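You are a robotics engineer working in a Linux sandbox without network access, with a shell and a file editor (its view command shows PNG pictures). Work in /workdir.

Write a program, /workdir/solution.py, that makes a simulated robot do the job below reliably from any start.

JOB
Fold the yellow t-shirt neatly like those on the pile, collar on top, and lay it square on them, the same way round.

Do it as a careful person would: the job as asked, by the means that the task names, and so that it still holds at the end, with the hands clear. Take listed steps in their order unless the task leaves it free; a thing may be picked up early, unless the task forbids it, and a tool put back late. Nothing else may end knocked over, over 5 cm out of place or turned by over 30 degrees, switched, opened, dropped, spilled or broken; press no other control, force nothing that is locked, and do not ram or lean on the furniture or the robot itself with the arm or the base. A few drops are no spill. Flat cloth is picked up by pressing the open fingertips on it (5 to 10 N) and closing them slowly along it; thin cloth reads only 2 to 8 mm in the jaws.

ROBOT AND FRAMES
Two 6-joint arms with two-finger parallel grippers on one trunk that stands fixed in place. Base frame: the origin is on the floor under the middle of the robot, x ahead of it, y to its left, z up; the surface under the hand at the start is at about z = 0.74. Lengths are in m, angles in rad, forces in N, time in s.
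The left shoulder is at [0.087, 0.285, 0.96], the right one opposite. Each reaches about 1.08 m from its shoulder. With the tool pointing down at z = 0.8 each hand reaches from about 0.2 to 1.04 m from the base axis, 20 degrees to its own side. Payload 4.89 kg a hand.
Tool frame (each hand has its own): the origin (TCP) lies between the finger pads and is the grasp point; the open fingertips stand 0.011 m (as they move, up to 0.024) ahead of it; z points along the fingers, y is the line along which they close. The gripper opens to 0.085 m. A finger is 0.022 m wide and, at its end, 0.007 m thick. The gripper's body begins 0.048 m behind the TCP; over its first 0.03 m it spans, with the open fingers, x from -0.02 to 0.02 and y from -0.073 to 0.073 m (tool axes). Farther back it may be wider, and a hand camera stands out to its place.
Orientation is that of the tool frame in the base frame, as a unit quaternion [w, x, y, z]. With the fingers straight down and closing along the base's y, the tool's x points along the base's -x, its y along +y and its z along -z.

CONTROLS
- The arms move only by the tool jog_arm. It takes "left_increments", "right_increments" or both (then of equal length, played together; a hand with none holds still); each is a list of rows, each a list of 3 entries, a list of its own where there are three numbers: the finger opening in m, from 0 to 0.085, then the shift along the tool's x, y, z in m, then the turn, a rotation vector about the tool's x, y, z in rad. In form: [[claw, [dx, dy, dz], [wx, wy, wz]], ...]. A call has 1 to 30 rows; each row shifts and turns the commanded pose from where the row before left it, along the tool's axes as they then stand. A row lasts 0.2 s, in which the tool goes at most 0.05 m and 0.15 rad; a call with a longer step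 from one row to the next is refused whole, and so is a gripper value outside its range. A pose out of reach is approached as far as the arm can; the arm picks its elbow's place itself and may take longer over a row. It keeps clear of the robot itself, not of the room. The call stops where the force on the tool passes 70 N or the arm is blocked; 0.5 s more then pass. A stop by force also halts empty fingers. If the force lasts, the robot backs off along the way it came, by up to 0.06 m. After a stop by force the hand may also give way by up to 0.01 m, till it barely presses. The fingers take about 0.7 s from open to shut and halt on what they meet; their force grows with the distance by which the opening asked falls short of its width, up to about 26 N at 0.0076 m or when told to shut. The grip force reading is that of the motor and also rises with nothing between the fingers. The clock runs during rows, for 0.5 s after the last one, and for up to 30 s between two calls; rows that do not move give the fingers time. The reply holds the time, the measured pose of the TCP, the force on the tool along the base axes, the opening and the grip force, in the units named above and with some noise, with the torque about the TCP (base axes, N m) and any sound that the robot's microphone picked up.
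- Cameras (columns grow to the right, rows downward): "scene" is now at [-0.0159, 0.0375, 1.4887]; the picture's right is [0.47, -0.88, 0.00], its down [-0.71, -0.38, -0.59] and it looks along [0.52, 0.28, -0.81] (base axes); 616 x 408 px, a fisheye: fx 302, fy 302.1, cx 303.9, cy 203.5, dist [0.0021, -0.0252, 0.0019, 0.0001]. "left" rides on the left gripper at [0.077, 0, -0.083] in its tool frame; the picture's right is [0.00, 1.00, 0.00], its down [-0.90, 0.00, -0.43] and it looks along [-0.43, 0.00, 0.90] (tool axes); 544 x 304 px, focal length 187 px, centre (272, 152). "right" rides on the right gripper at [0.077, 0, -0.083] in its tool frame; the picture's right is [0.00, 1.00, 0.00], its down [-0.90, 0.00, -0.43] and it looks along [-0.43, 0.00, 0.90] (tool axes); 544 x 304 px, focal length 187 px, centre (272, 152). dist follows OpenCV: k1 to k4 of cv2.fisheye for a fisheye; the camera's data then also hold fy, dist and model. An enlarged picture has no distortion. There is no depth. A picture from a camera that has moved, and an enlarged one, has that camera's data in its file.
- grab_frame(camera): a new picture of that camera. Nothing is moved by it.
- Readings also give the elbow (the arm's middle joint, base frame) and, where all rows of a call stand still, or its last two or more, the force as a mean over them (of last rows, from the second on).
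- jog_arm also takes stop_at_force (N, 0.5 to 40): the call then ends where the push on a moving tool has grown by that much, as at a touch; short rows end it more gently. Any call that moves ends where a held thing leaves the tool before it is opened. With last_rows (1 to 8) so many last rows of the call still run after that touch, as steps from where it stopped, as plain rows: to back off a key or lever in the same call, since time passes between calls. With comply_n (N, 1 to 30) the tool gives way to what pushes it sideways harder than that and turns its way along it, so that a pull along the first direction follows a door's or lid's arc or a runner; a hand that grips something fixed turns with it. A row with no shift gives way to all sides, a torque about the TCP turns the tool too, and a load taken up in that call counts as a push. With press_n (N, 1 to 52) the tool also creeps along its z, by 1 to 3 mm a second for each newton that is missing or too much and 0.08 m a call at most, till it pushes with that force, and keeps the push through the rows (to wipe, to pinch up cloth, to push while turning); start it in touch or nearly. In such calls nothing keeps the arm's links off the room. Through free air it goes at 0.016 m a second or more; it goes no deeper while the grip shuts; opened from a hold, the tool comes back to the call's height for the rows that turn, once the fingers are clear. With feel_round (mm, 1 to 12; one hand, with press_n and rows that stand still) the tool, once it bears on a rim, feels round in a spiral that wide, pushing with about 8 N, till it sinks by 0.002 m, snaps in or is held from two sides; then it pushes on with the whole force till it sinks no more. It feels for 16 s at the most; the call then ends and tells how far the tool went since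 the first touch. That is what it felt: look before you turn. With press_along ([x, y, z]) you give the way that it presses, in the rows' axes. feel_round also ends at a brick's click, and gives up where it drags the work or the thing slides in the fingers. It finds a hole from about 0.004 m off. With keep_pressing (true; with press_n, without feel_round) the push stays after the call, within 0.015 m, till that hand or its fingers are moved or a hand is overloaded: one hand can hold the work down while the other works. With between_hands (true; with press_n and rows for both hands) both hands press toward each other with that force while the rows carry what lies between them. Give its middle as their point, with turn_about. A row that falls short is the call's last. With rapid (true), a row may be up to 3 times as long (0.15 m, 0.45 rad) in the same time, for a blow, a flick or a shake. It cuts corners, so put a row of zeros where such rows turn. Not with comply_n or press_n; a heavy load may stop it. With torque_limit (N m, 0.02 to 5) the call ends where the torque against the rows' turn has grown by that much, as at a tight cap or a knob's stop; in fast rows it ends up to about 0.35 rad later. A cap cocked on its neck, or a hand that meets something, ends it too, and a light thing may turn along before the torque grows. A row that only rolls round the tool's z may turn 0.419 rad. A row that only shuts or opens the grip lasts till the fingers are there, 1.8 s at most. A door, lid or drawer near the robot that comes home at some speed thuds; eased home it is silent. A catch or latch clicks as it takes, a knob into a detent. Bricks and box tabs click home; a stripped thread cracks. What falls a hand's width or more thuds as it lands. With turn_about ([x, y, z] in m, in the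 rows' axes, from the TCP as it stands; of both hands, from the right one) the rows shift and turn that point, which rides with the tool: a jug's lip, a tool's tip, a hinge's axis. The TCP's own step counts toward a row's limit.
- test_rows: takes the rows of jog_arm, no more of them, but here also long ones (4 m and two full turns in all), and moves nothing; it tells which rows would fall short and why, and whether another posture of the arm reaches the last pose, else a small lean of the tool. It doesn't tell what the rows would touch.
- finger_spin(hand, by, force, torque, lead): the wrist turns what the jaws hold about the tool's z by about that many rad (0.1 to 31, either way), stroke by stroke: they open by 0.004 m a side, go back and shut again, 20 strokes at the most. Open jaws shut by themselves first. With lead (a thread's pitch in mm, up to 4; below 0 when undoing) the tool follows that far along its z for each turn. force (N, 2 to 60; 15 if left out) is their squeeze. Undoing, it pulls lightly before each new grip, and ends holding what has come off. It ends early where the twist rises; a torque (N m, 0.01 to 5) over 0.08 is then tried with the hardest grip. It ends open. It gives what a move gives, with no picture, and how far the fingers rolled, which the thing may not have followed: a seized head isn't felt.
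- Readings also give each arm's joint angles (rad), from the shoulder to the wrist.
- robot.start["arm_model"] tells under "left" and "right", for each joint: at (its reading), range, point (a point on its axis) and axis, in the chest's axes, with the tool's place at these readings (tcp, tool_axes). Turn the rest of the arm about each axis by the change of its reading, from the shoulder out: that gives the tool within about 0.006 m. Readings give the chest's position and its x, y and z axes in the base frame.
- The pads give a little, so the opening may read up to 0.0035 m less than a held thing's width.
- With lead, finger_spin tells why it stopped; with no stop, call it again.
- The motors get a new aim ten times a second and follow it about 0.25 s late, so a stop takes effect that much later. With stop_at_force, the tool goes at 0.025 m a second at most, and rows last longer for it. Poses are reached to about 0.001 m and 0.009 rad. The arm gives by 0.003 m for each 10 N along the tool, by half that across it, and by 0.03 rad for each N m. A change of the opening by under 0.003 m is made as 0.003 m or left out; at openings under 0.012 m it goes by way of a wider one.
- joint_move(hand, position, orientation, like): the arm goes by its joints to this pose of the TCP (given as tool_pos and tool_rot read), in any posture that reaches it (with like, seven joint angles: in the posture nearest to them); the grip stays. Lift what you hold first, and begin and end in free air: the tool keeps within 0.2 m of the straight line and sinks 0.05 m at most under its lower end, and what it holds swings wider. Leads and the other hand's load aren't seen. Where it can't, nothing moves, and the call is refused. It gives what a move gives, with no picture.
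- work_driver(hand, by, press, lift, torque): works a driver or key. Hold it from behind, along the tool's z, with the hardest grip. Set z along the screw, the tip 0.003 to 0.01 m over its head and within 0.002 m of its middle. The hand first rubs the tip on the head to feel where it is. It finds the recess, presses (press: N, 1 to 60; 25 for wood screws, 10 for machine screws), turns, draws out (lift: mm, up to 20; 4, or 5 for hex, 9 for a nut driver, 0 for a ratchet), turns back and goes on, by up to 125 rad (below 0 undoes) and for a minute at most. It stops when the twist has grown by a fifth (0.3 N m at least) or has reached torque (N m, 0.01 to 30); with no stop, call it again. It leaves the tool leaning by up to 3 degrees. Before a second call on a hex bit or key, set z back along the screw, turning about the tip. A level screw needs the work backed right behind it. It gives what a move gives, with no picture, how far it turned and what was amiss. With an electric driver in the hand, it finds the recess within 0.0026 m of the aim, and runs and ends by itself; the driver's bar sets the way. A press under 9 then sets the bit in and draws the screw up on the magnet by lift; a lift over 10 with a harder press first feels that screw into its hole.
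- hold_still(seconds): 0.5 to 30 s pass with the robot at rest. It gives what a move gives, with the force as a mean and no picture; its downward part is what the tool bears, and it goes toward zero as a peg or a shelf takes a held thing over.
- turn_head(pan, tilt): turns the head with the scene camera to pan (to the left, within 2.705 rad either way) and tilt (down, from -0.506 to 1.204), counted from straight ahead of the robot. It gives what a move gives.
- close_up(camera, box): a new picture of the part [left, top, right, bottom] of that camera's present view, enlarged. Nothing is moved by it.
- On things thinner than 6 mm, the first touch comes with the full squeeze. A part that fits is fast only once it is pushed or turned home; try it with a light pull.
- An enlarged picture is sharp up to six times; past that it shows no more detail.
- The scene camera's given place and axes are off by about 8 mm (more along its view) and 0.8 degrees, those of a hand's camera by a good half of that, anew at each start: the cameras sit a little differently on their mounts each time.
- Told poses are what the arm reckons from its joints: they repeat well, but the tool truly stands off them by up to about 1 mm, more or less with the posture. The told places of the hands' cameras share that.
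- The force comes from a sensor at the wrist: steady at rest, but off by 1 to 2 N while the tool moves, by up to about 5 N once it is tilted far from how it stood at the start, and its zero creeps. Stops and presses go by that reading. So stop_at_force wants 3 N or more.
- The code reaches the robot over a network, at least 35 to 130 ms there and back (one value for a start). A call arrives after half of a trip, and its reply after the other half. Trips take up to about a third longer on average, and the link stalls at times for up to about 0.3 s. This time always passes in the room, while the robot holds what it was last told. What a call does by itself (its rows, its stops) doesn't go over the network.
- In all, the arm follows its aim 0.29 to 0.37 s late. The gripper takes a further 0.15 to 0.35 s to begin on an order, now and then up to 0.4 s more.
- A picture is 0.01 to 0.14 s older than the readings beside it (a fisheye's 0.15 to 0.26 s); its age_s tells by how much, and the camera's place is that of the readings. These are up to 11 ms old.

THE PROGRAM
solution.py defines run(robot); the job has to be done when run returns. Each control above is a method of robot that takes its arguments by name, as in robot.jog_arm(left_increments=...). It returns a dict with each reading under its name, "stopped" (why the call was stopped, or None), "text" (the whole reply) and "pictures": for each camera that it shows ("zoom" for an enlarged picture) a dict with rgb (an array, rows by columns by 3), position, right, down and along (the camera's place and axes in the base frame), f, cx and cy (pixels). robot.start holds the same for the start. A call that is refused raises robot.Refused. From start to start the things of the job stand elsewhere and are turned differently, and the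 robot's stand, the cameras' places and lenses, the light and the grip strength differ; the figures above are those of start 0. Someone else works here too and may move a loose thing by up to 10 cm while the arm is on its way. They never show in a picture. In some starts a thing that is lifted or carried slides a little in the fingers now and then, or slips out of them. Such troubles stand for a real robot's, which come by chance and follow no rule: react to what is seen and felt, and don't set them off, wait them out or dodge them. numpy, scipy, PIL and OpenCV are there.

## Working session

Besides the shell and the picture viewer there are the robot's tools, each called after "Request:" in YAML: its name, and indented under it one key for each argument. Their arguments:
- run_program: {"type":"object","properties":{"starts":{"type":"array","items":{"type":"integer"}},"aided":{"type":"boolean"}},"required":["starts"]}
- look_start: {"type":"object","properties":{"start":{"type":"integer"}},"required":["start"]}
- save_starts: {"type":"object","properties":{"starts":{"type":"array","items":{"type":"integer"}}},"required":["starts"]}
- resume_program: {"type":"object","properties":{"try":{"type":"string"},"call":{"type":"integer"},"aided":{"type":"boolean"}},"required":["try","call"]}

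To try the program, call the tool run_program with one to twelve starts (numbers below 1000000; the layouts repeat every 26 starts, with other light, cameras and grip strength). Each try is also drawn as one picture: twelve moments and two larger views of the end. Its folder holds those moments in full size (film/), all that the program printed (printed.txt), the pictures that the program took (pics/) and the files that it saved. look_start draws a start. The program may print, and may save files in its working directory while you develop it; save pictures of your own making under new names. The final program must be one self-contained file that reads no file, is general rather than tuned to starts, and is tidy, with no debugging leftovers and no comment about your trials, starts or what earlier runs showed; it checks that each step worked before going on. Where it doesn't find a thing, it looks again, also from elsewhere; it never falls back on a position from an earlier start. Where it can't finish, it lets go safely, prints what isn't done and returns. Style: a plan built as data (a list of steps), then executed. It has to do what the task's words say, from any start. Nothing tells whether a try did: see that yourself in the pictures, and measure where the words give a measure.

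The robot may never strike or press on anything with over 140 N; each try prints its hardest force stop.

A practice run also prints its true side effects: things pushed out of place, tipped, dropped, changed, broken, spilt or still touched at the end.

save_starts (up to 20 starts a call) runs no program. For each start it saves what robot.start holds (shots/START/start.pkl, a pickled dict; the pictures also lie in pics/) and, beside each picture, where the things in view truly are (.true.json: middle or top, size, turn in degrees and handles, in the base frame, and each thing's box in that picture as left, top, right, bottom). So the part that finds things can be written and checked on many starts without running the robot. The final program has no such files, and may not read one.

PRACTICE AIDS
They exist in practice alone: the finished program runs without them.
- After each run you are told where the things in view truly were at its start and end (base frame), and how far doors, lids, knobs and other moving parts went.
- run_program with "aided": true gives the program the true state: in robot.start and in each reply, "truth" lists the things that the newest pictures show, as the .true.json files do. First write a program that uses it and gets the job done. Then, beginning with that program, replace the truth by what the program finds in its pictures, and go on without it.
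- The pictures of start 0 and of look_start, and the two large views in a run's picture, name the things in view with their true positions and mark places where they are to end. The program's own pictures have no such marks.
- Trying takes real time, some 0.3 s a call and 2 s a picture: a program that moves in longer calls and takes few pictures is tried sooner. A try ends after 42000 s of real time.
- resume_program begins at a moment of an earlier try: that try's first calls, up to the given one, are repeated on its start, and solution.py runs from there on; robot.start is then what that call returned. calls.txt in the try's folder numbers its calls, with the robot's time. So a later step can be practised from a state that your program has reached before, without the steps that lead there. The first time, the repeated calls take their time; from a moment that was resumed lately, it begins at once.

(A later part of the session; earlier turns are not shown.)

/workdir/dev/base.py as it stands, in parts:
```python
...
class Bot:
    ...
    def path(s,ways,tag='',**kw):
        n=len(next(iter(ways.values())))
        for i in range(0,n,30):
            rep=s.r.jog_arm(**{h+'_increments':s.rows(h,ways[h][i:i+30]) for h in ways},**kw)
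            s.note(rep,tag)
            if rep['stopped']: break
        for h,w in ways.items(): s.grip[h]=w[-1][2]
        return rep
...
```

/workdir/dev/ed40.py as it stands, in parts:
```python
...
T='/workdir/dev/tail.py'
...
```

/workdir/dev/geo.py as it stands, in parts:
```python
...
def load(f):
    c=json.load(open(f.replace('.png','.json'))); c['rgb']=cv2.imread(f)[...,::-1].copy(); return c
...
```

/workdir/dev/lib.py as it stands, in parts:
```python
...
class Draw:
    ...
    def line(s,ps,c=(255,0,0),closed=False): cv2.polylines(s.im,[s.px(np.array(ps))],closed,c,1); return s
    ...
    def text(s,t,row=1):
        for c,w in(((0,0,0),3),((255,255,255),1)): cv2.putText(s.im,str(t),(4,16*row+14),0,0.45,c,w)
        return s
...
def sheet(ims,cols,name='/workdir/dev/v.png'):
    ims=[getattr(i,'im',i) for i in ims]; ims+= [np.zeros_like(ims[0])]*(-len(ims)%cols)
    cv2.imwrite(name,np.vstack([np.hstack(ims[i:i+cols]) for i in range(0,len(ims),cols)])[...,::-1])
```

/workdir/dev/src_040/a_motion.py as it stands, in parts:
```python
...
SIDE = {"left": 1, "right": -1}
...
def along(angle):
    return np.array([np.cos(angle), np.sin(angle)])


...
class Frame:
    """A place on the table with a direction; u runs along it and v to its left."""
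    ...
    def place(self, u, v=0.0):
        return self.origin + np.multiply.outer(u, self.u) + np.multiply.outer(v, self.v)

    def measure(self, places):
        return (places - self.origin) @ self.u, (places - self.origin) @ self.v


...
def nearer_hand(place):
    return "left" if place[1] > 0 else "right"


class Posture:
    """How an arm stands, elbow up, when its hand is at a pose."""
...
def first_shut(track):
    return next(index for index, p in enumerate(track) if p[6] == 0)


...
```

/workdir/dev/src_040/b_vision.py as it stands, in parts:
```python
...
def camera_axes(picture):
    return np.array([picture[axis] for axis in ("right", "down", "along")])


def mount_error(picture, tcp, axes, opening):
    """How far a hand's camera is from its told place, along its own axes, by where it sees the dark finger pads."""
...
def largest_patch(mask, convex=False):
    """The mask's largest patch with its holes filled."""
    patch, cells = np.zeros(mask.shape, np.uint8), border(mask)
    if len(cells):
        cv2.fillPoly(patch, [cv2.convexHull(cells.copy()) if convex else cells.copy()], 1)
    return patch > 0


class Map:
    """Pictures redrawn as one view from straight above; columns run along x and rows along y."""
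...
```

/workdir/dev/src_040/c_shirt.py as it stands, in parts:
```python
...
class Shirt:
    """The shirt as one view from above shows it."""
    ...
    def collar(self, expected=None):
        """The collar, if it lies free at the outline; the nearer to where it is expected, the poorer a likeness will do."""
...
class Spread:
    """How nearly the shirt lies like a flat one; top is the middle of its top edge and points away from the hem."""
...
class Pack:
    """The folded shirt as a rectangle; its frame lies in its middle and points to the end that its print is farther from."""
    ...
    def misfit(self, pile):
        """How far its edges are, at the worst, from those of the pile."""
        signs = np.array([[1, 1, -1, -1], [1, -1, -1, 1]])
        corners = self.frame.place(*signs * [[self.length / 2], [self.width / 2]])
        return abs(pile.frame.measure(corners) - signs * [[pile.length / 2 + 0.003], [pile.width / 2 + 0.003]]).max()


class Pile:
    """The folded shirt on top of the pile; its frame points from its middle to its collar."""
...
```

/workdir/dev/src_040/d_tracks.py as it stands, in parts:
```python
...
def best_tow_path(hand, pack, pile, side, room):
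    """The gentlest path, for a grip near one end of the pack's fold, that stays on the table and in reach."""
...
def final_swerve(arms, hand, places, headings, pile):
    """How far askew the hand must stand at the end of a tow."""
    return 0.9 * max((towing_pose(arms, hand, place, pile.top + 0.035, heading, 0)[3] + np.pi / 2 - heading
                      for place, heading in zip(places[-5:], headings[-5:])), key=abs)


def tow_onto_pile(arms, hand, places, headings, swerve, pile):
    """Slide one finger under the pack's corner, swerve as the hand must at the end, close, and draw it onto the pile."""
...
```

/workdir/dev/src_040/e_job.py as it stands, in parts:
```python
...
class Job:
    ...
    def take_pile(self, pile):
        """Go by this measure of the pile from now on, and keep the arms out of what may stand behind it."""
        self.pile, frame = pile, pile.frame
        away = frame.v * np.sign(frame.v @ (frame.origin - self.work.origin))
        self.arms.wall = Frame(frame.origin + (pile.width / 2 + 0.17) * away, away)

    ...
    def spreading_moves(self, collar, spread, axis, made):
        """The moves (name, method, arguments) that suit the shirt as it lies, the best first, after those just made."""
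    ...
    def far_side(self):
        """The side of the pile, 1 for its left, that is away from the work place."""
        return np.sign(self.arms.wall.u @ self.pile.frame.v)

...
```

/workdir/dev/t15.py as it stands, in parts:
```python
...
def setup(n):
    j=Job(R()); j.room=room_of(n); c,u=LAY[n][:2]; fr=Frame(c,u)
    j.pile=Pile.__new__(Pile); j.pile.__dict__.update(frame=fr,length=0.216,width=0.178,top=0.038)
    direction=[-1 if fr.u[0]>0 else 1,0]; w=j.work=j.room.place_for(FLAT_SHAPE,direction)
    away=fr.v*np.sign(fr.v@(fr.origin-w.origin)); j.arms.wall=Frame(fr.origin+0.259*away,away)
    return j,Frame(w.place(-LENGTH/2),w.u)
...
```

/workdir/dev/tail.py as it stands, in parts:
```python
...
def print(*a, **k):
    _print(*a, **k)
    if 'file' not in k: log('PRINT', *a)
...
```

View /workdir/runs/040_start267/film.png

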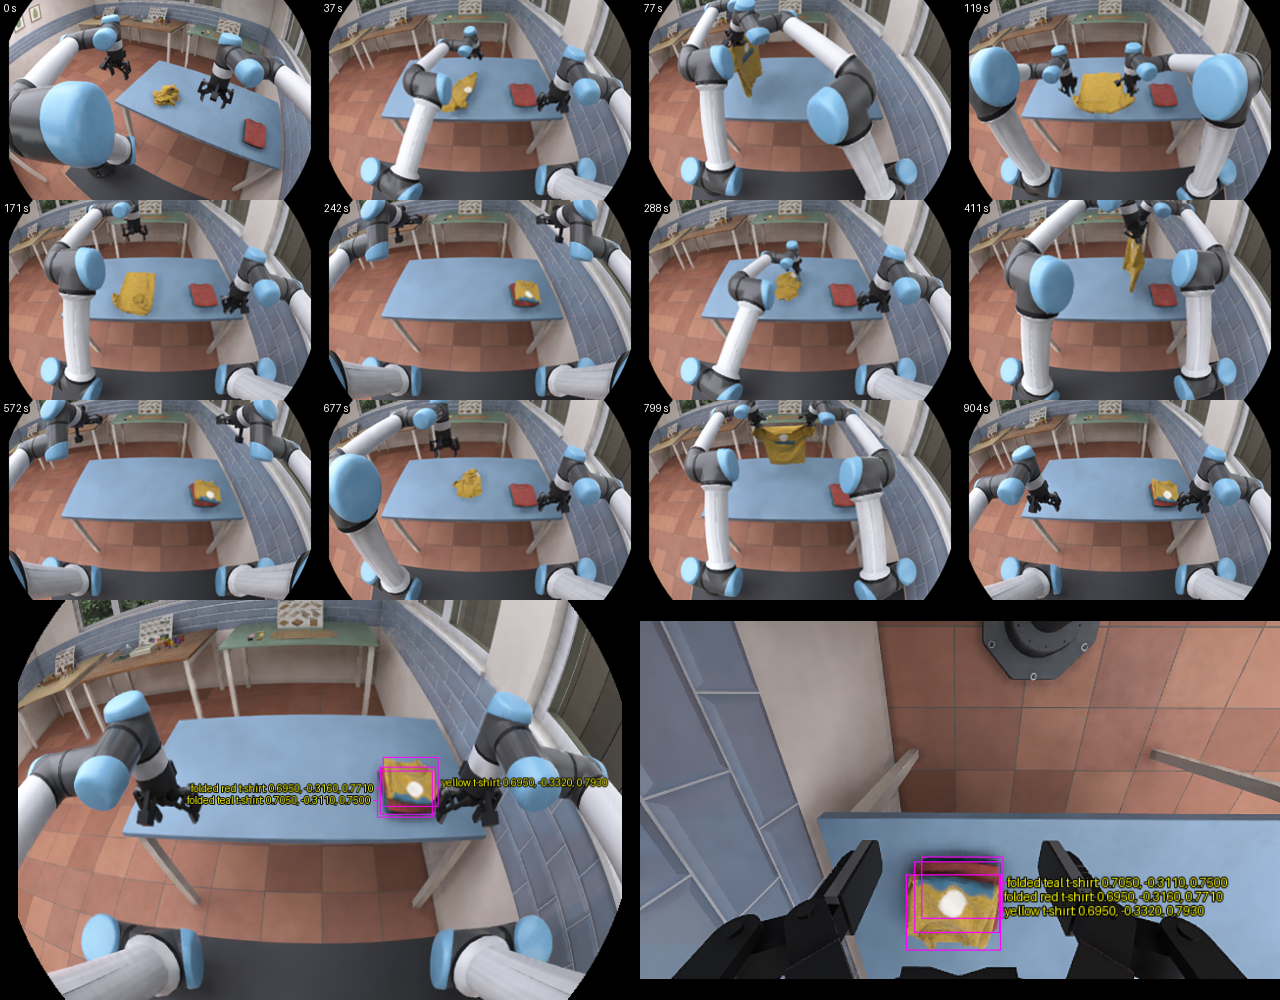

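```bash
cd /workdir; cat > dev/end.py <<'EOF'
"""end states of a clean run: end.py RUN"""
exec(open('/workdir/dev/lib.py').read())
import pickle,types
LAY=pickle.load(open('dev/layouts.pkl','rb'))
def mounts(run):
    out={}
    for h in SIDE:
        out[h]=np.zeros(3)
        for f in sorted(glob.glob(f'{run}/pics/*_{h}.png'))[1:]:
            p=load(f); cam=camera_axes(p); T=np.array([[0,1,0],[-0.9035,0,-0.4286],[-0.4286,0,0.9035]]); axes=cam.T@T
            e=mount_error(p,p['position']-axes@[0.077,0,-0.083],axes,0.0852)
            if e is not None: out[h]=e; break
    return out
def zooms(run,M=None,hand=None):
    M=M or mounts(run); out=[]
    for f in sorted(glob.glob(f'{run}/pics/*_zoom.png'),key=lambda f:int(os.path.basename(f).split('_')[0])):
        p=load(f); p['position']=np.array(p['position']); h=hand or ('left' if p['position'][1]>0 else 'right')
        p['position']=p['position']+M[h]@camera_axes(p); p['file']=f; out.append(p)
    return out
if __name__=='__main__':
  ims=[]
  for run in sorted(glob.glob(f'runs/{sys.argv[1]}_*'),key=lambda r:int(r.split('start')[1])):
    n=int(run.split('start')[1]); c,u=LAY[n%26][:2]; fr=Frame(c,u); p=zooms(run)[-1]
    v=Map([p],c,0.19,0.06,0.001); d=Draw(v,440).text(n,0)
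    d.line(fr.place(np.array([1,1,-1,-1])*0.229/2,np.array([1,-1,-1,1])*0.189/2),(0,0,0),True)
    try:
        v=Map([p],c,0.3,0.06); s=Shirt(v,largest_patch(v.yellow)); k=Pack(s); pile=types.SimpleNamespace(frame=fr,length=0.216,width=0.178)
        U,V=fr.measure(s.outline)
        t='u%+.0f v%+.0f a%+.1f L%.0f W%.0f so%.0f'%(*np.multiply(fr.measure(k.frame.origin),1000),np.degrees(k.frame.u@fr.v),k.length*1000,k.width*1000,k.sticking_out*1000)
        t2='edges %+.0f %+.0f | %+.0f %+.0f mis %.0f'%(1000*U.min()+114.5,1000*U.max()-114.5,1000*V.min()+94.5,1000*V.max()-94.5,1000*k.misfit(pile))
        d.text(t,1).text(t2,26); print(n,t,t2)
    except Exception as e: print(n,e)
    ims.append(d)
  sheet(ims,4)
EOF
python3 dev/end.py 040
```

```text
260 u-4 v-3 a-1.0 L216 W183 so6 edges +1 -6 | -1 -3 mis 9
261 u-4 v-14 a+2.9 L218 W172 so2 edges -2 -8 | -10 -17 mis 25
262 u-11 v+9 a+4.1 L224 W183 so5 edges -4 -10 | +7 +11 mis 18
263 u-5 v+7 a+1.6 L222 W180 so4 edges +1 -8 | +9 +4 mis 12
264 u-8 v-8 a+1.1 L215 W185 so3 edges +0 -13 | -7 -9 mis 13
265 u-3 v+8 a+1.9 L232 W176 so5 edges -2 +2 | +10 +4 mis 16
266 u+9 v-10 a-3.7 L220 W174 so5 edges +12 +12 | -5 -12 mis 22
267 u+9 v-11 a-6.0 L212 W183 so13 edges +10 +21 | -16 -11 mis 24
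268 u-0 v+2 a-0.8 L213 W198 so4 edges +7 -4 | -7 +8 mis 11
269 u-9 v-9 a+2.3 L222 W174 so3 edges -3 -12 | -4 -14 mis 18
272 u-3 v-4 a+0.9 L223 W184 so1 edges +1 -5 | -3 -4 mis 6
274 u-9 v-7 a-4.9 L224 W198 so2 edges -13 -7 | -17 +5 mis 23
```

View /workdir/dev/v.png

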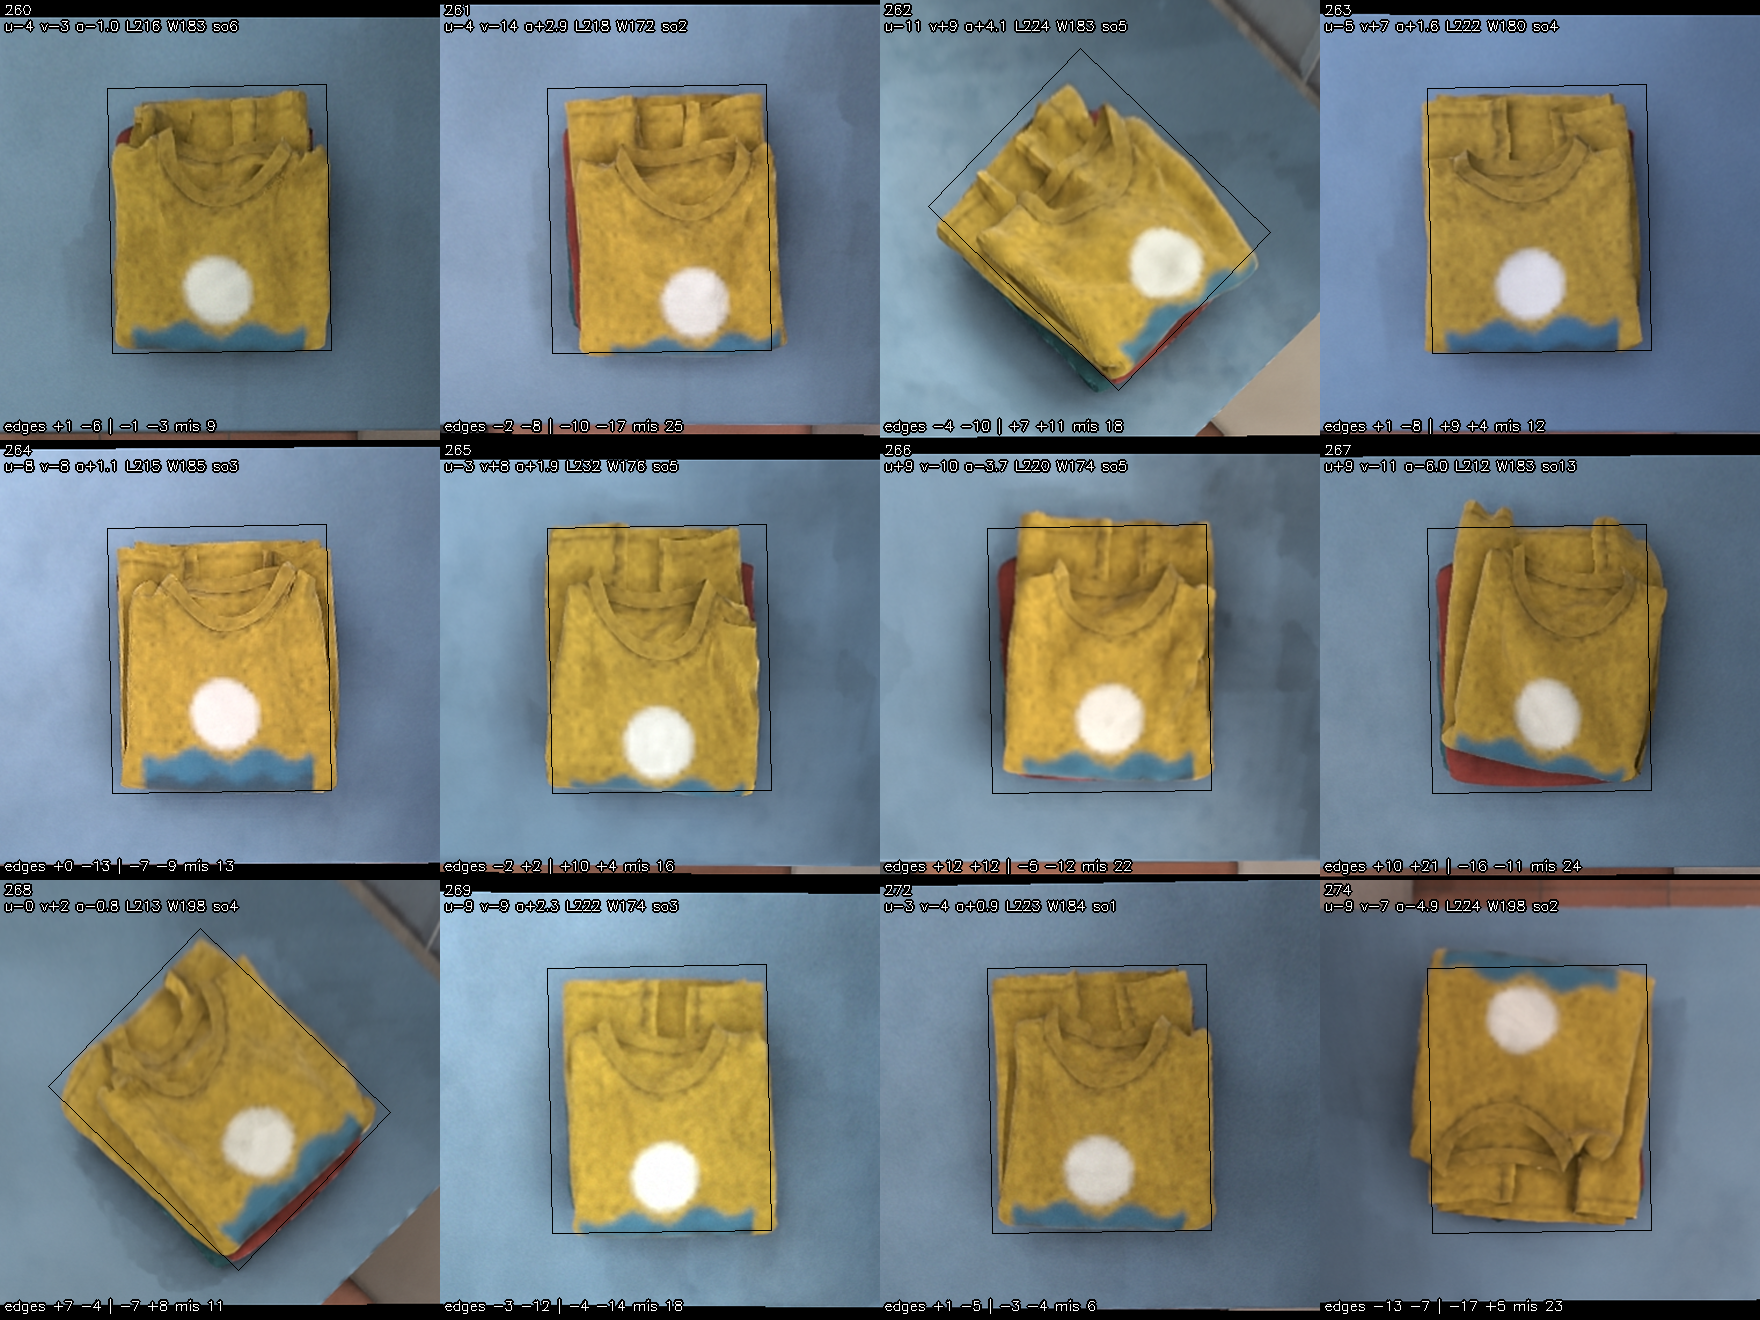

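```bash
cd /workdir; cat > dev/zs.py <<'EOF'
"""thumbnails of the zoom pictures of a clean run: zs.py DIR first last [size] [cols]"""
__name__='x'; exec(open('/workdir/dev/end.py').read())
run=sys.argv[1]; a,b=int(sys.argv[2]),int(sys.argv[3]); size=int(sys.argv[4]) if len(sys.argv)>4 else 156; ims=[]
for p in zooms(run):
    k=int(os.path.basename(p['file']).split('_')[0])
    if not a<=k<=b: continue
    rows,cols=p['rgb'].shape[:2]; ray=np.array([(cols/2-p['cx'])/p['f'],(rows/2-p['cy'])/p['f'],1])@camera_axes(p); c=(p['position']+ray*(0.75-p['position'][2])/ray[2])[:2]
    hover=p['position'][2]<1.1
    d=Draw(Map([p],c,0.12 if hover else 0.28,0.01,0.002),size).text(f"{k}{'h' if hover else ''} {c[0]:.2f},{c[1]:.2f}",0); ims.append(d)
sheet(ims,int(sys.argv[5]) if len(sys.argv)>5 else 1880//size); print(len(ims))
EOF
python3 dev/zs.py runs/040_start267 0 999 134
```

```text
106
```

View /workdir/dev/v.png

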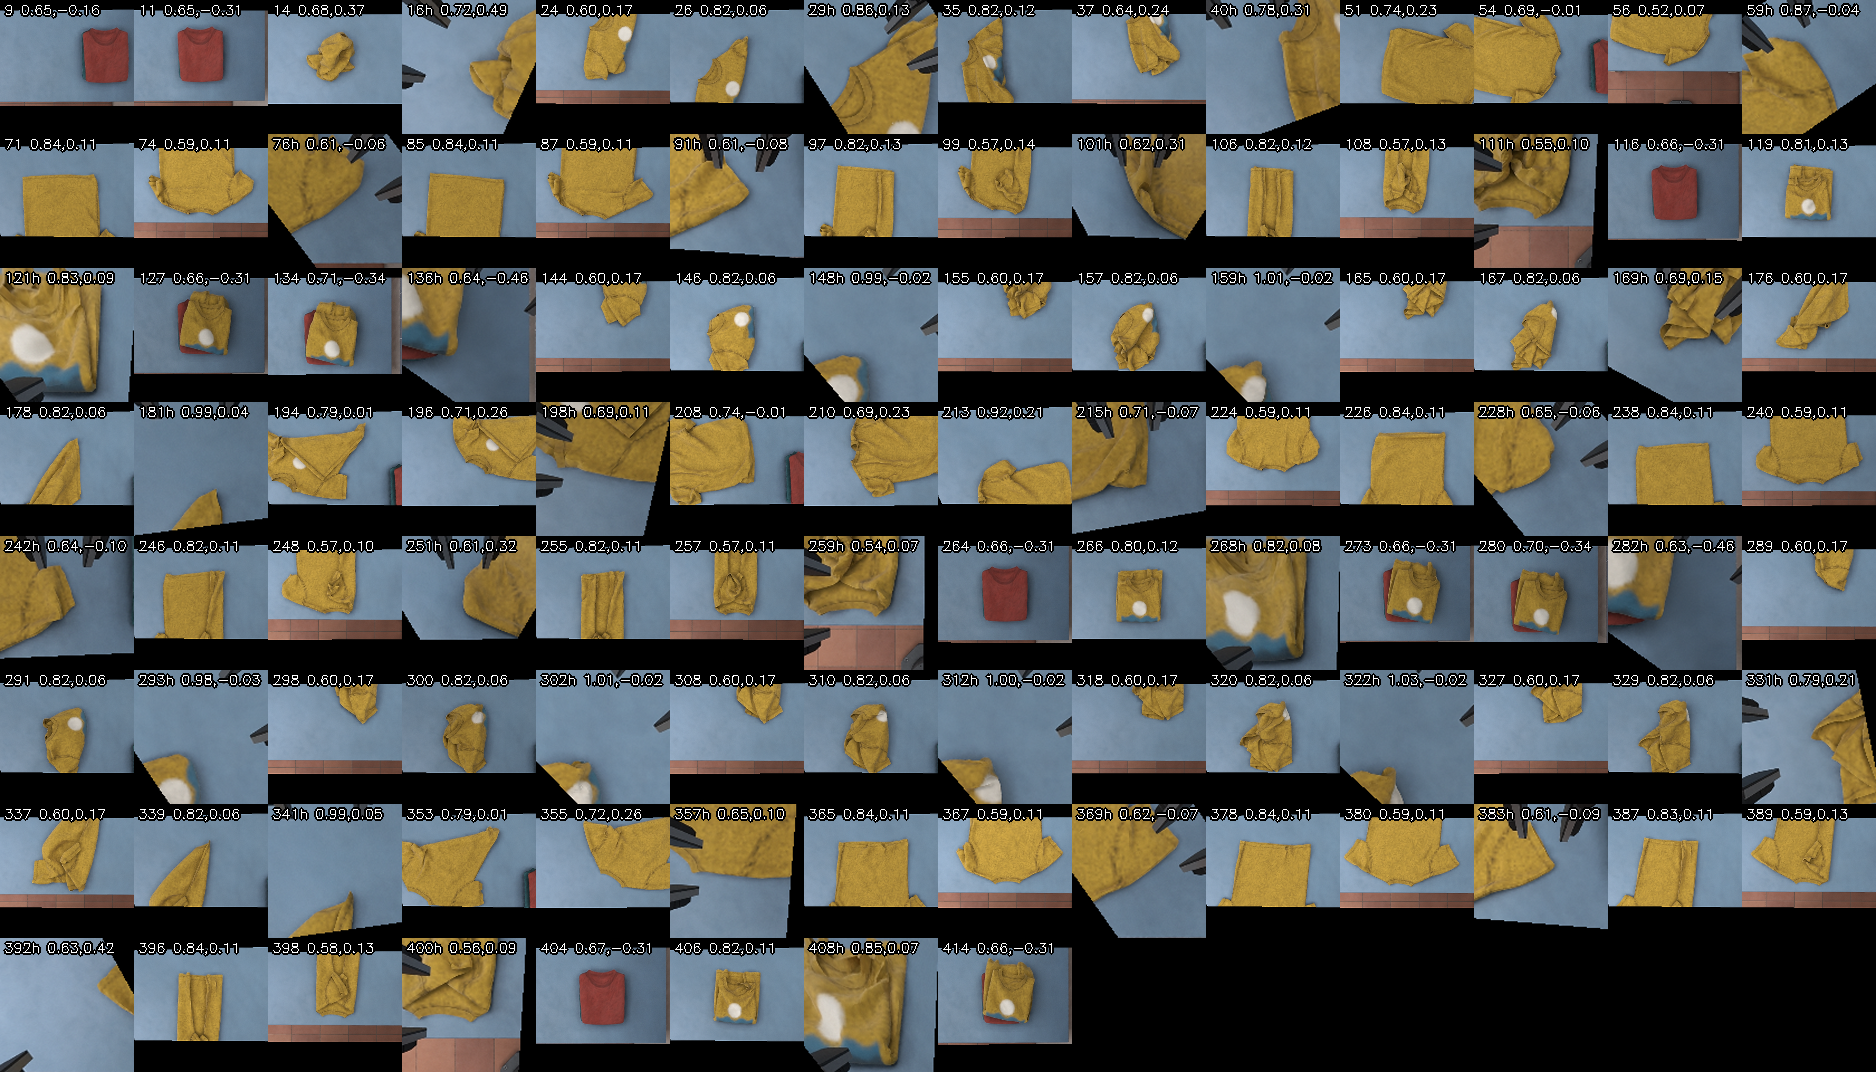

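```bash
cd /workdir; cat > dev/t25.py <<'EOF'
__name__='x'; exec(open('/workdir/dev/end.py').read()); exec(open('/workdir/dev/t15.py').read().split("if __name__")[0])
run='runs/040_start267'; Z={int(os.path.basename(p['file']).split('_')[0]):p for p in zooms(run)}
j,tg=setup(7); c,u=LAY[7][:2]; fr=Frame(c,u); ims=[]
for a,b,e in ((116,119,127),(264,266,273),(404,406,414)):
    pile=Pile([Z[a]],c,0.042); j.take_pile(pile)
    v=Map([Z[b]],[0.82,0.12],0.3,0.016); j.pack=Pack(Shirt(v,largest_patch(v.yellow))); print(j.pack.frame.origin,j.pack.frame.u,j.pack.length,j.pack.width,pile.frame.origin,pile.frame.u)
    P,H=best_tow_path('right',j.pack,pile,j.far_side(),j.room); sw=final_swerve(j.arms,'right',P,H,pile); tr=tow_onto_pile(j.arms,'right',P,H,sw,pile)[0]
    d=Draw(Map([Z[a],Z[b]],[0.7,-0.1],0.4,0.02),600); d.line(P)
    for p,h in zip(P,H): d.line([p,p-0.05*along(h)],(0,0,0))
    ims.append(d)
    if a==116:
        print(sw)
        for p,h,q in zip(P[1:],H[1:],tr[6:]): print(p,'head %.2f'%h,'swerve %.2f'%(q[3]+np.pi/2-h),'tilt %.2f'%np.linalg.norm(q[4:6]),'z %.3f'%q[2])
    d=Draw(Map([Z[e]],c,0.19,0.06,0.001),600); d.line(fr.place(np.array([1,1,-1,-1])*0.229/2,np.array([1,-1,-1,1])*0.189/2),(0,0,0),True); d.dot(P[-1]); ims.append(d)
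    v=Map([Z[e]],c,0.3,0.06); k=Pack(Shirt(v,largest_patch(v.yellow))); print('  end',np.array(fr.measure(k.frame.origin)),np.degrees(k.frame.u@fr.v),k.length,k.width)
sheet(ims[0::2]+ims[1::2],3,'/workdir/dev/w.png')
EOF
python3 dev/t25.py; python3 dev/zs.py runs/040_start260 0 999 170
```

```text
[0.838 0.128] [ 0.996 -0.092] 0.21802685075133135 0.18322437422023724 [ 0.692 -0.313] [0.999 0.049]
-0.5399999999999993
[0.76  0.038] head -2.47 swerve -0.50 tilt 0.90 z 0.770
[0.78  0.016] head -2.31 swerve -0.50 tilt 0.90 z 0.770
[ 0.804 -0.002] head -2.14 swerve -0.50 tilt 0.90 z 0.770
[ 0.829 -0.016] head -1.98 swerve -0.50 tilt 0.90 z 0.770
[ 0.857 -0.027] head -1.81 swerve -0.50 tilt 0.90 z 0.770
[ 0.883 -0.041] head -1.66 swerve -0.50 tilt 0.90 z 0.770
[ 0.885 -0.07 ] head -1.63 swerve -0.50 tilt 0.90 z 0.770
[ 0.881 -0.099] head -1.65 swerve -0.50 tilt 0.90 z 0.777
[ 0.874 -0.128] head -1.67 swerve -0.50 tilt 0.90 z 0.792
[ 0.865 -0.156] head -1.70 swerve -0.50 tilt 0.90 z 0.808
[ 0.855 -0.184] head -1.73 swerve -0.50 tilt 0.90 z 0.823
[ 0.844 -0.211] head -1.77 swerve -0.50 tilt 0.90 z 0.831
[ 0.831 -0.238] head -1.81 swerve -0.60 tilt 0.90 z 0.831
[ 0.816 -0.263] head -1.85 swerve -0.60 tilt 0.80 z 0.831
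[ 0.799 -0.288] head -1.90 swerve -0.60 tilt 0.65 z 0.831
[ 0.78 -0.31] head -1.96 swerve -0.80 tilt 0.90 z 0.831
[ 0.759 -0.331] head -2.02 swerve -0.80 tilt 0.80 z 0.831
[ 0.735 -0.349] head -2.09 swerve -0.80 tilt 0.75 z 0.831
[ 0.71  -0.364] head -2.16 swerve -0.80 tilt 0.80 z 0.831
[ 0.683 -0.376] head -2.25 swerve -0.80 tilt 0.90 z 0.831
[ 0.654 -0.384] head -2.34 swerve -0.70 tilt 0.90 z 0.828
[ 0.625 -0.388] head -2.43 swerve -0.60 tilt 0.90 z 0.815
[ 0.598 -0.395] head -2.49 swerve -0.60 tilt 0.90 z 0.803
  end [ 0.008 -0.022] -11.518891143254224 0.21354247804633925 0.1746924357997738
[0.826 0.116] [ 0.999 -0.051] 0.21428636438344995 0.1827192446280555 [ 0.693 -0.312] [1.   0.01]
  end [ 0.004 -0.024] -9.730974809189199 0.21181999805744173 0.18280614349012517
[0.852 0.111] [ 0.998 -0.07 ] 0.2104165657692631 0.18139276784670944 [ 0.692 -0.312] [1.    0.016]
  end [ 0.009 -0.011] -6.029299557173366 0.2120993227620306 0.18270438065417302
63
```

View /workdir/dev/w.png

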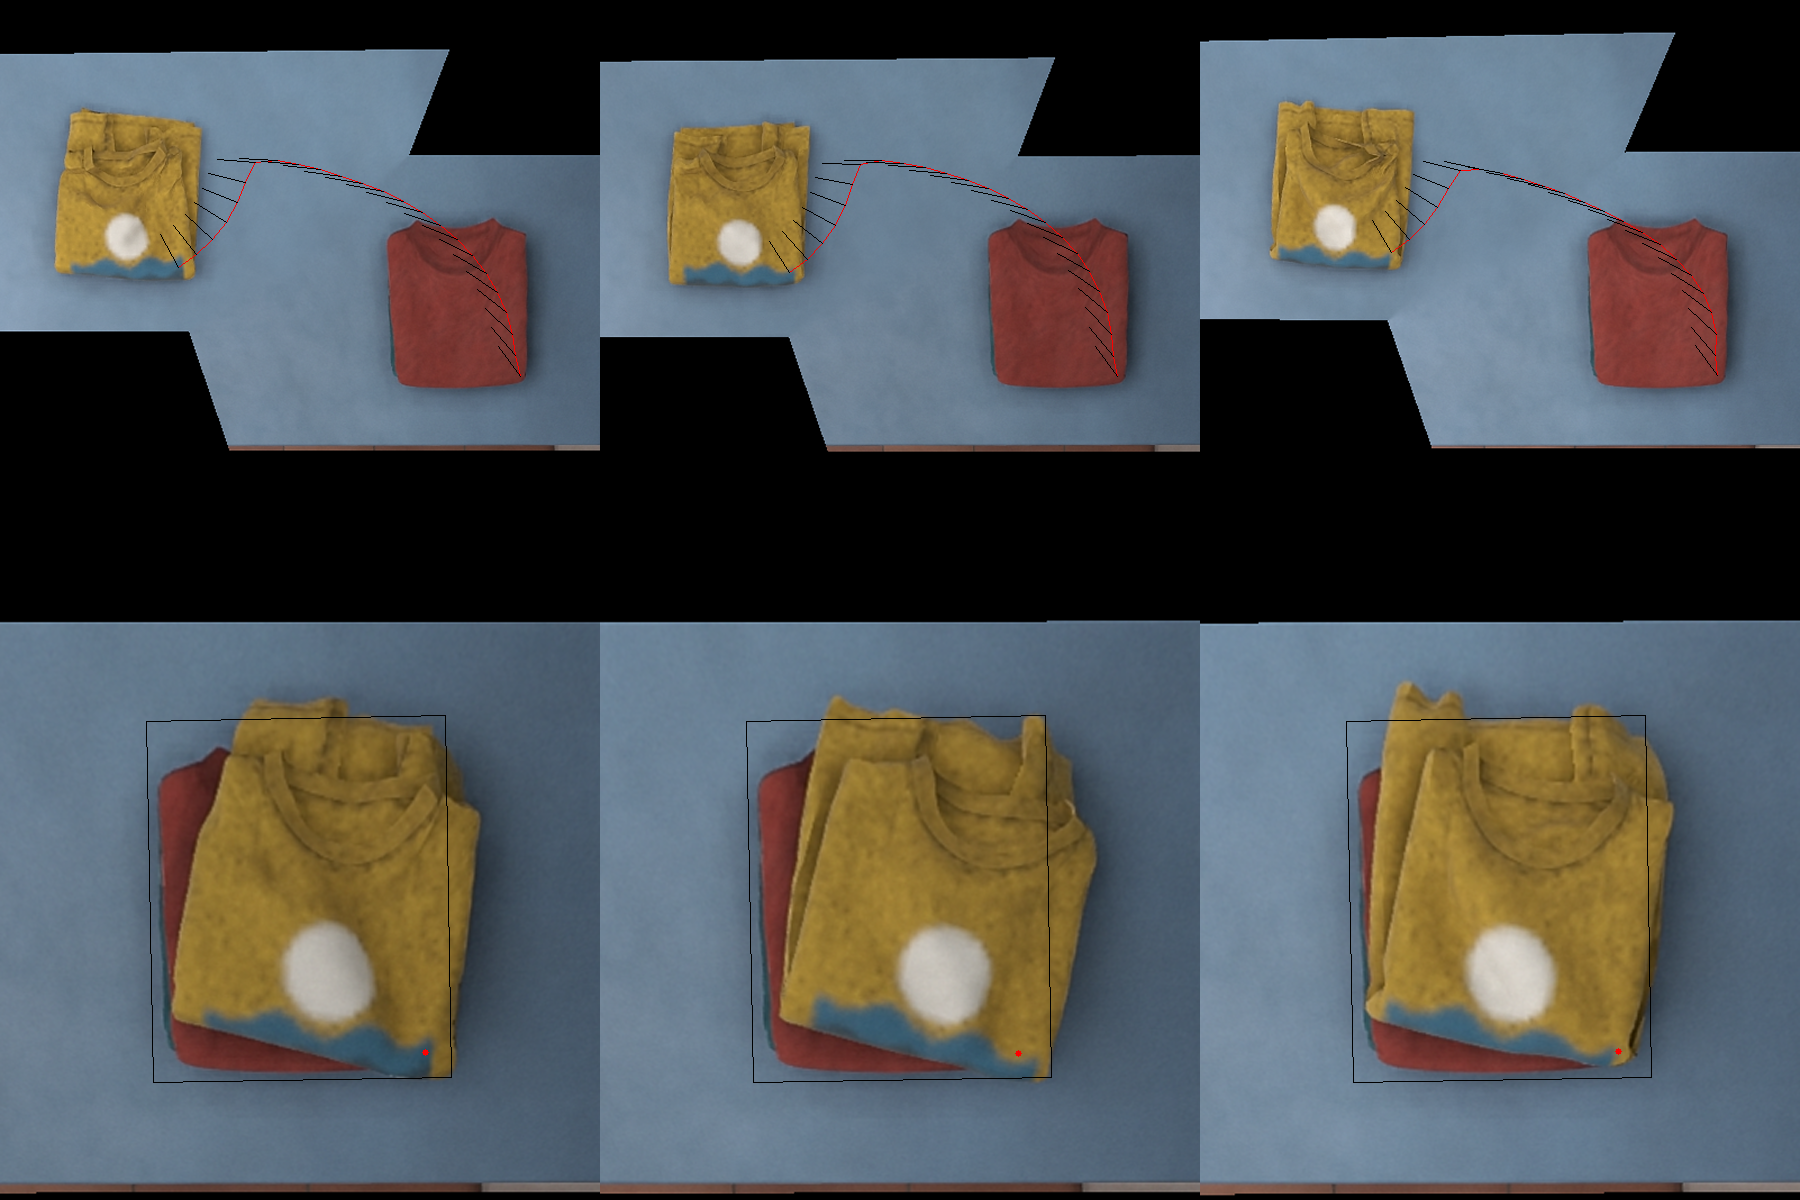

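View /workdir/dev/v.png

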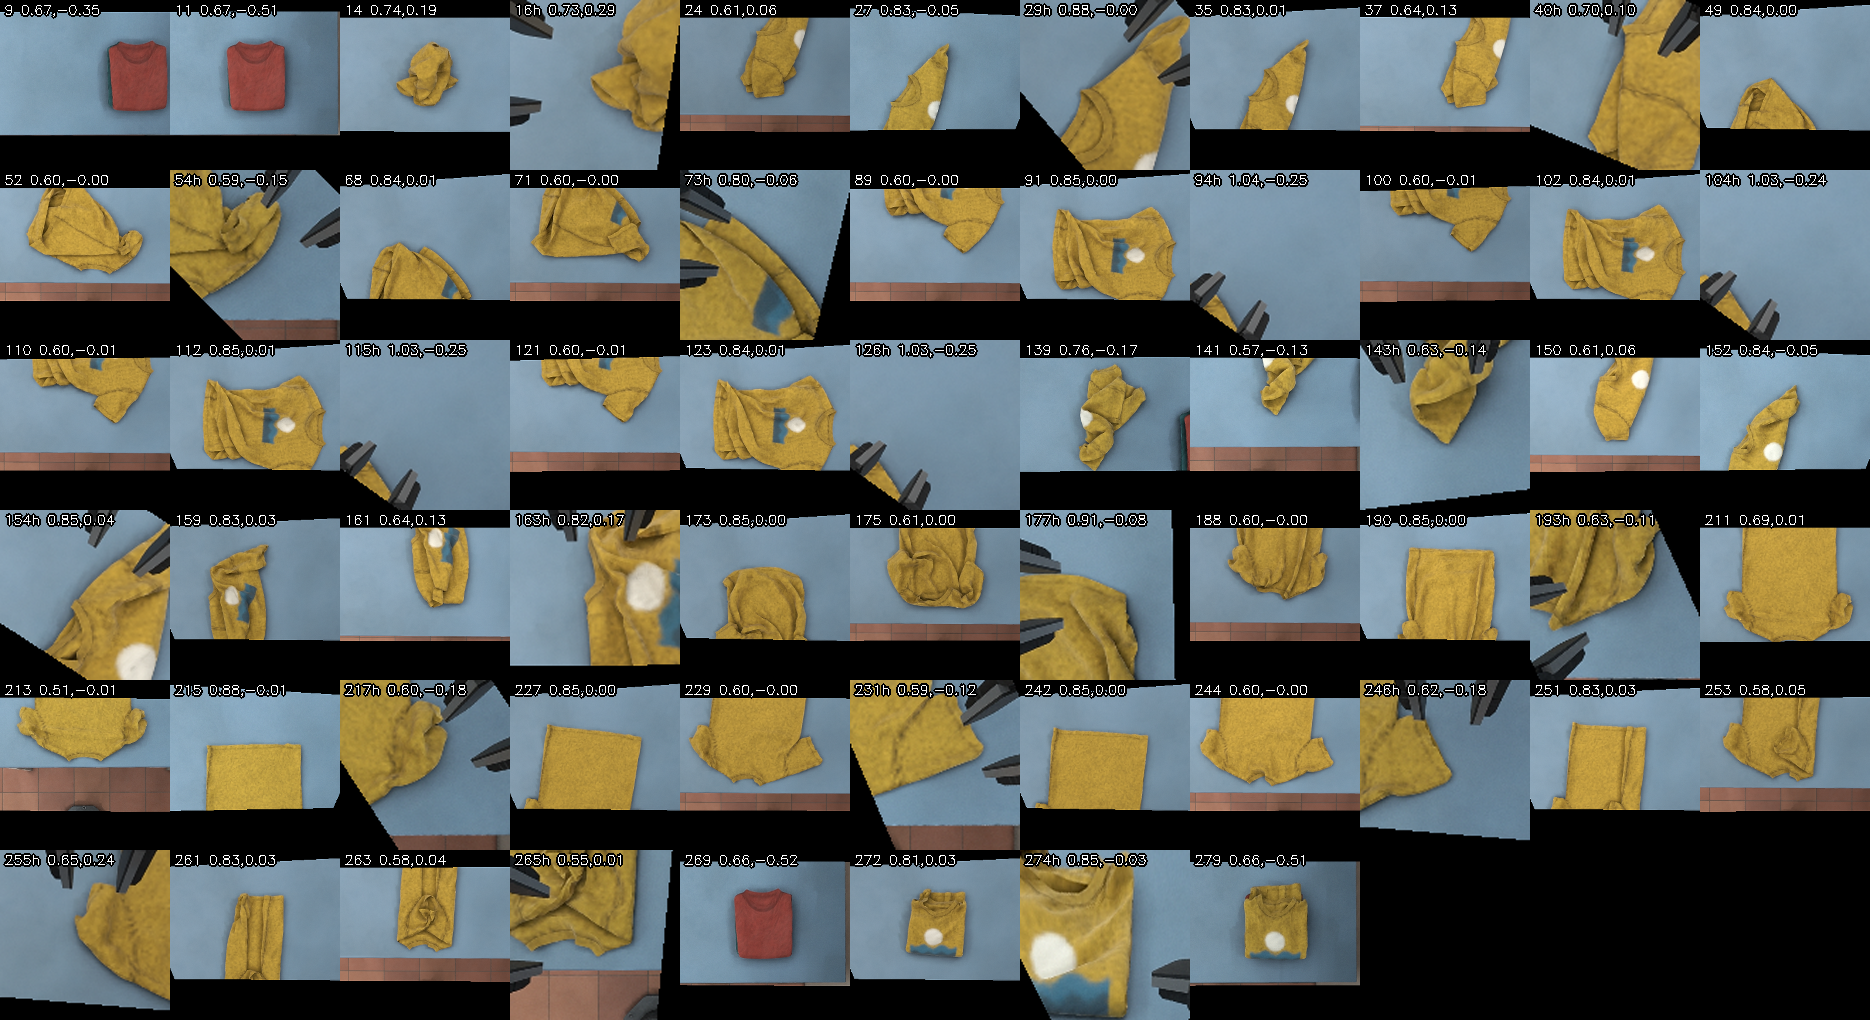

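```bash
cd /workdir; cat > dev/t26.py <<'EOF'
__name__='x'; exec(open('/workdir/dev/end.py').read()); exec(open('/workdir/dev/t15.py').read().split("if __name__")[0])
import re
ims=[]
for run in sorted(glob.glob('runs/040_*')):
    n=int(run.split('start')[1]); j,tg=setup(n%26); c,u=LAY[n%26][:2]; fr=Frame(c,u); Z=zooms(run)
    pile=Pile([Z[-4]],c,0.042); j.take_pile(pile); hand=nearer_hand(c)
    p=Z[-3]; v=Map([p],tg.place(0.105),0.3,0.016); j.pack=Pack(Shirt(v,largest_patch(v.yellow)))
    P,H=best_tow_path(hand,j.pack,pile,j.far_side(),j.room); sw=final_swerve(j.arms,hand,P,H,pile); tr=tow_onto_pile(j.arms,hand,P,H,sw,pile)[0]
    v=Map([Z[-1]],c,0.3,0.06); k=Pack(Shirt(v,largest_patch(v.yellow)))
    run_=np.r_[0,np.cumsum(np.linalg.norm(np.diff(P[::-1],axis=0),axis=1))]
    s=-j.far_side()
    print(n,'pile err %.1f'%np.degrees(pile.frame.u@fr.v),'pack L%.0f W%.0f'%(j.pack.length*1e3,j.pack.width*1e3),'-> L%.0f W%.0f'%(k.length*1e3,k.width*1e3),'end angle %.1f (to aim, mirrored)'%(s*np.degrees(k.frame.u@pile.frame.v)),'uv',np.round(np.array(pile.frame.measure(k.frame.origin))*[1e3,s*1e3]),'swerve %.2f'%sw,'head-last at .1 .2 .3 .4:',np.round(s*np.degrees(np.interp([.1,.2,.3,.4],run_,H[::-1])-H[-1])))
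EOF
python3 dev/t26.py
```

```text
260 pile err 0.7 pack L205 W178 -> L216 W183 end angle -1.7 (to aim, mirrored) uv [ 0. -5.] swerve -0.09 head-last at .1 .2 .3 .4: [ 8. 19. 32. 46.]
261 pile err 0.9 pack L207 W172 -> L218 W172 end angle 2.0 (to aim, mirrored) uv [-3. -9.] swerve 0.00 head-last at .1 .2 .3 .4: [ 9. 19. 29. 38.]
262 pile err 1.9 pack L206 W180 -> L224 W183 end angle 2.2 (to aim, mirrored) uv [-6. 13.] swerve -1.62 head-last at .1 .2 .3 .4: [ 8. 19. 30. 40.]
263 pile err 0.3 pack L212 W179 -> L222 W180 end angle 1.3 (to aim, mirrored) uv [2. 6.] swerve 0.00 head-last at .1 .2 .3 .4: [ 0.  9. 24. 40.]
264 pile err 1.0 pack L205 W183 -> L215 W185 end angle 0.1 (to aim, mirrored) uv [-8. -9.] swerve -0.09 head-last at .1 .2 .3 .4: [10. 22. 32. 40.]
265 pile err 0.1 pack L222 W177 -> L232 W176 end angle 1.8 (to aim, mirrored) uv [-2.  7.] swerve 0.00 head-last at .1 .2 .3 .4: [ 0. 10. 25. 40.]
266 pile err 0.7 pack L217 W178 -> L220 W174 end angle -4.3 (to aim, mirrored) uv [  6. -10.] swerve 0.00 head-last at .1 .2 .3 .4: [ 0.  9. 22. 37.]
267 pile err -0.1 pack L212 W181 -> L212 W183 end angle -5.9 (to aim, mirrored) uv [ 12. -14.] swerve -0.54 head-last at .1 .2 .3 .4: [20. 32. 39. 42.]
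268 pile err 1.7 pack L208 W194 -> L213 W198 end angle -2.5 (to aim, mirrored) uv [0. 4.] swerve -1.53 head-last at .1 .2 .3 .4: [ 9. 20. 31. 41.]
269 pile err 0.8 pack L210 W176 -> L222 W174 end angle 1.5 (to aim, mirrored) uv [-5. -5.] swerve 0.00 head-last at .1 .2 .3 .4: [ 0. 10. 24. 40.]
272 pile err 1.1 pack L215 W176 -> L223 W184 end angle -0.2 (to aim, mirrored) uv [-0. -4.] swerve 0.00 head-last at .1 .2 .3 .4: [ 0. 11. 25. 40.]
274 pile err 0.8 pack L215 W189 -> L224 W198 end angle -5.7 (to aim, mirrored) uv [-2. -9.] swerve 0.00 head-last at .1 .2 .3 .4: [ 8. 16. 24. 31.]
```

```bash
cd /workdir; cat > dev/t27.py <<'EOF'
__name__='x'; exec(open('/workdir/dev/end.py').read()); exec(open('/workdir/dev/t15.py').read().split("if __name__")[0])
run='runs/040_start260'; Z={int(os.path.basename(p['file']).split('_')[0]):p for p in zooms(run)}
j,tg=setup(0); ims=[]
class Stop(Exception): pass
def th(o):
    for h,ps in o.items():
        p=ps[first_shut(ps)]; q=Posture(h,p); print('  ',h,p,'stretch %.3f'%q.stretch,'y axis',q.axes[:,1]); d.dot(p[:2],(255,0,0),2,h[0]); d.line([p[:2]+s*0.015*q.axes[:2,1] for s in (1,-1)],(0,0,0))
    raise Stop
j.take_hold=th
for a,b in ((35,37),(49,52),(68,71),(89,91),(100,102),(110,112),(121,123),(159,161),(173,175)):
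    v=Map([Z[a],Z[b]],[0.74,0],0.48); j.shirt=s=Shirt(v,largest_patch(v.yellow)); d=Draw(Map([Z[a],Z[b]],s.middle,0.28),600).text(a); ims.append(d)
    C=s.collar(); S=C and Spread(s,C.frame); print(a,C and C.odds,S and S.drawn_out)
    try:
        for name,m,*args in j.spreading_moves(C,S,np.array([1.,0]),['flap','collar']):
            print('  try',name); d.text(name,2); m(*args)
    except Stop: pass
sheet(ims,3)
EOF
python3 dev/t27.py; sed -n 70,112p runs/040_start260/calls.txt | tr '\n' ';'
```

```text
35 6.089834728501595 False
  try neck
   left [ 0.698  0.101  0.74  -0.429  0.     0.     0.   ] stretch 0.602 y axis [0.416 0.909 0.   ]
   right [ 0.916 -0.037  0.742 -0.564  0.11   0.049  0.   ] stretch 0.797 y axis [0.529 0.843 0.1  ]
49 3.3995669503703048 False
  try neck
   right [ 0.598 -0.149  0.74  -0.788  0.     0.     0.   ] stretch 0.490 y axis [0.709 0.705 0.   ]
   left [ 0.603  0.084  0.74  -2.018  0.     0.     0.   ] stretch 0.526 y axis [ 0.902 -0.432  0.   ]
68 None None
  try flap
   right [ 0.604 -0.16   0.74   0.688  0.     0.     0.   ] stretch 0.490 y axis [-0.635  0.772  0.   ]
89 4.80601234418066 True
  try shoulders
   left [ 0.955 -0.183  0.754  2.555  0.796 -0.65   0.   ] stretch 0.804 y axis [-0.59  -0.803  0.083]
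   right [ 0.667 -0.148  0.743 -0.732  0.199 -0.021  0.   ] stretch 0.507 y axis [0.657 0.745 0.117]
100 4.901815349775454 True
  try shoulders
   left [ 0.954 -0.178  0.753  2.555  0.732 -0.606  0.   ] stretch 0.802 y axis [-0.587 -0.805  0.086]
   right [ 0.671 -0.146  0.743 -0.627  0.199 -0.016  0.   ] stretch 0.512 y axis [0.576 0.811 0.104]
110 4.656647234921836 True
  try shoulders
   left [ 0.955 -0.18   0.754  2.554  0.797 -0.651  0.   ] stretch 0.802 y axis [-0.591 -0.803  0.083]
   right [ 0.671 -0.143  0.743 -0.669  0.199 -0.017  0.   ] stretch 0.513 y axis [0.609 0.785 0.109]
121 4.66853656060087 True
  try shoulders
   left [ 0.955 -0.181  0.754  2.555  0.797 -0.65   0.   ] stretch 0.803 y axis [-0.59  -0.803  0.083]
   right [ 0.672 -0.144  0.743 -0.887  0.199 -0.018  0.   ] stretch 0.514 y axis [0.761 0.633 0.142]
159 None None
  try flap
   left [ 0.987 -0.006  0.746 -0.641  0.436 -0.201  0.   ] stretch 0.799 y axis [0.576 0.811 0.096]
173 None None
  try flap
   left [0.887 0.128 0.74  1.386 0.    0.    0.   ] stretch 0.768 y axis [-0.983  0.184  0.   ]
70 147.1 s close_up;71 148.8 s jog_arm;72 148.8 s close_up;73 155.8 s jog_arm;74 155.8 s close_up;75 159.9 s jog_arm;76 161.5 s jog_arm;77 163.1 s jog_arm;78 168.0 s jog_arm;79 168.0 s close_up;80 169.7 s jog_arm;81 169.7 s close_up;82 176.5 s jog_arm;83 176.5 s close_up;84 180.0 s jog_arm;85 181.2 s jog_arm;86 182.7 s jog_arm;87 187.6 s jog_arm;88 187.6 s close_up;89 189.4 s jog_arm;90 189.4 s close_up;91 197.0 s jog_arm;92 197.0 s close_up;93 204.0 s jog_arm;94 205.4 s jog_arm;95 207.7 s jog_arm;96 212.5 s jog_arm;97 212.6 s close_up;98 214.2 s jog_arm;99 214.3 s close_up;100 221.3 s jog_arm;101 221.3 s close_up;102 228.4 s jog_arm;103 234.4 s jog_arm;104 239.9 s jog_arm;105 241.5 s jog_arm;106 242.9 s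 jog_arm;107 248.3 s jog_arm;108 249.3 s turn_head;109 250.4 s hold_still;110 250.4 s grab_frame;111 254.0 s jog_arm;112 254.1 s close_up;
```

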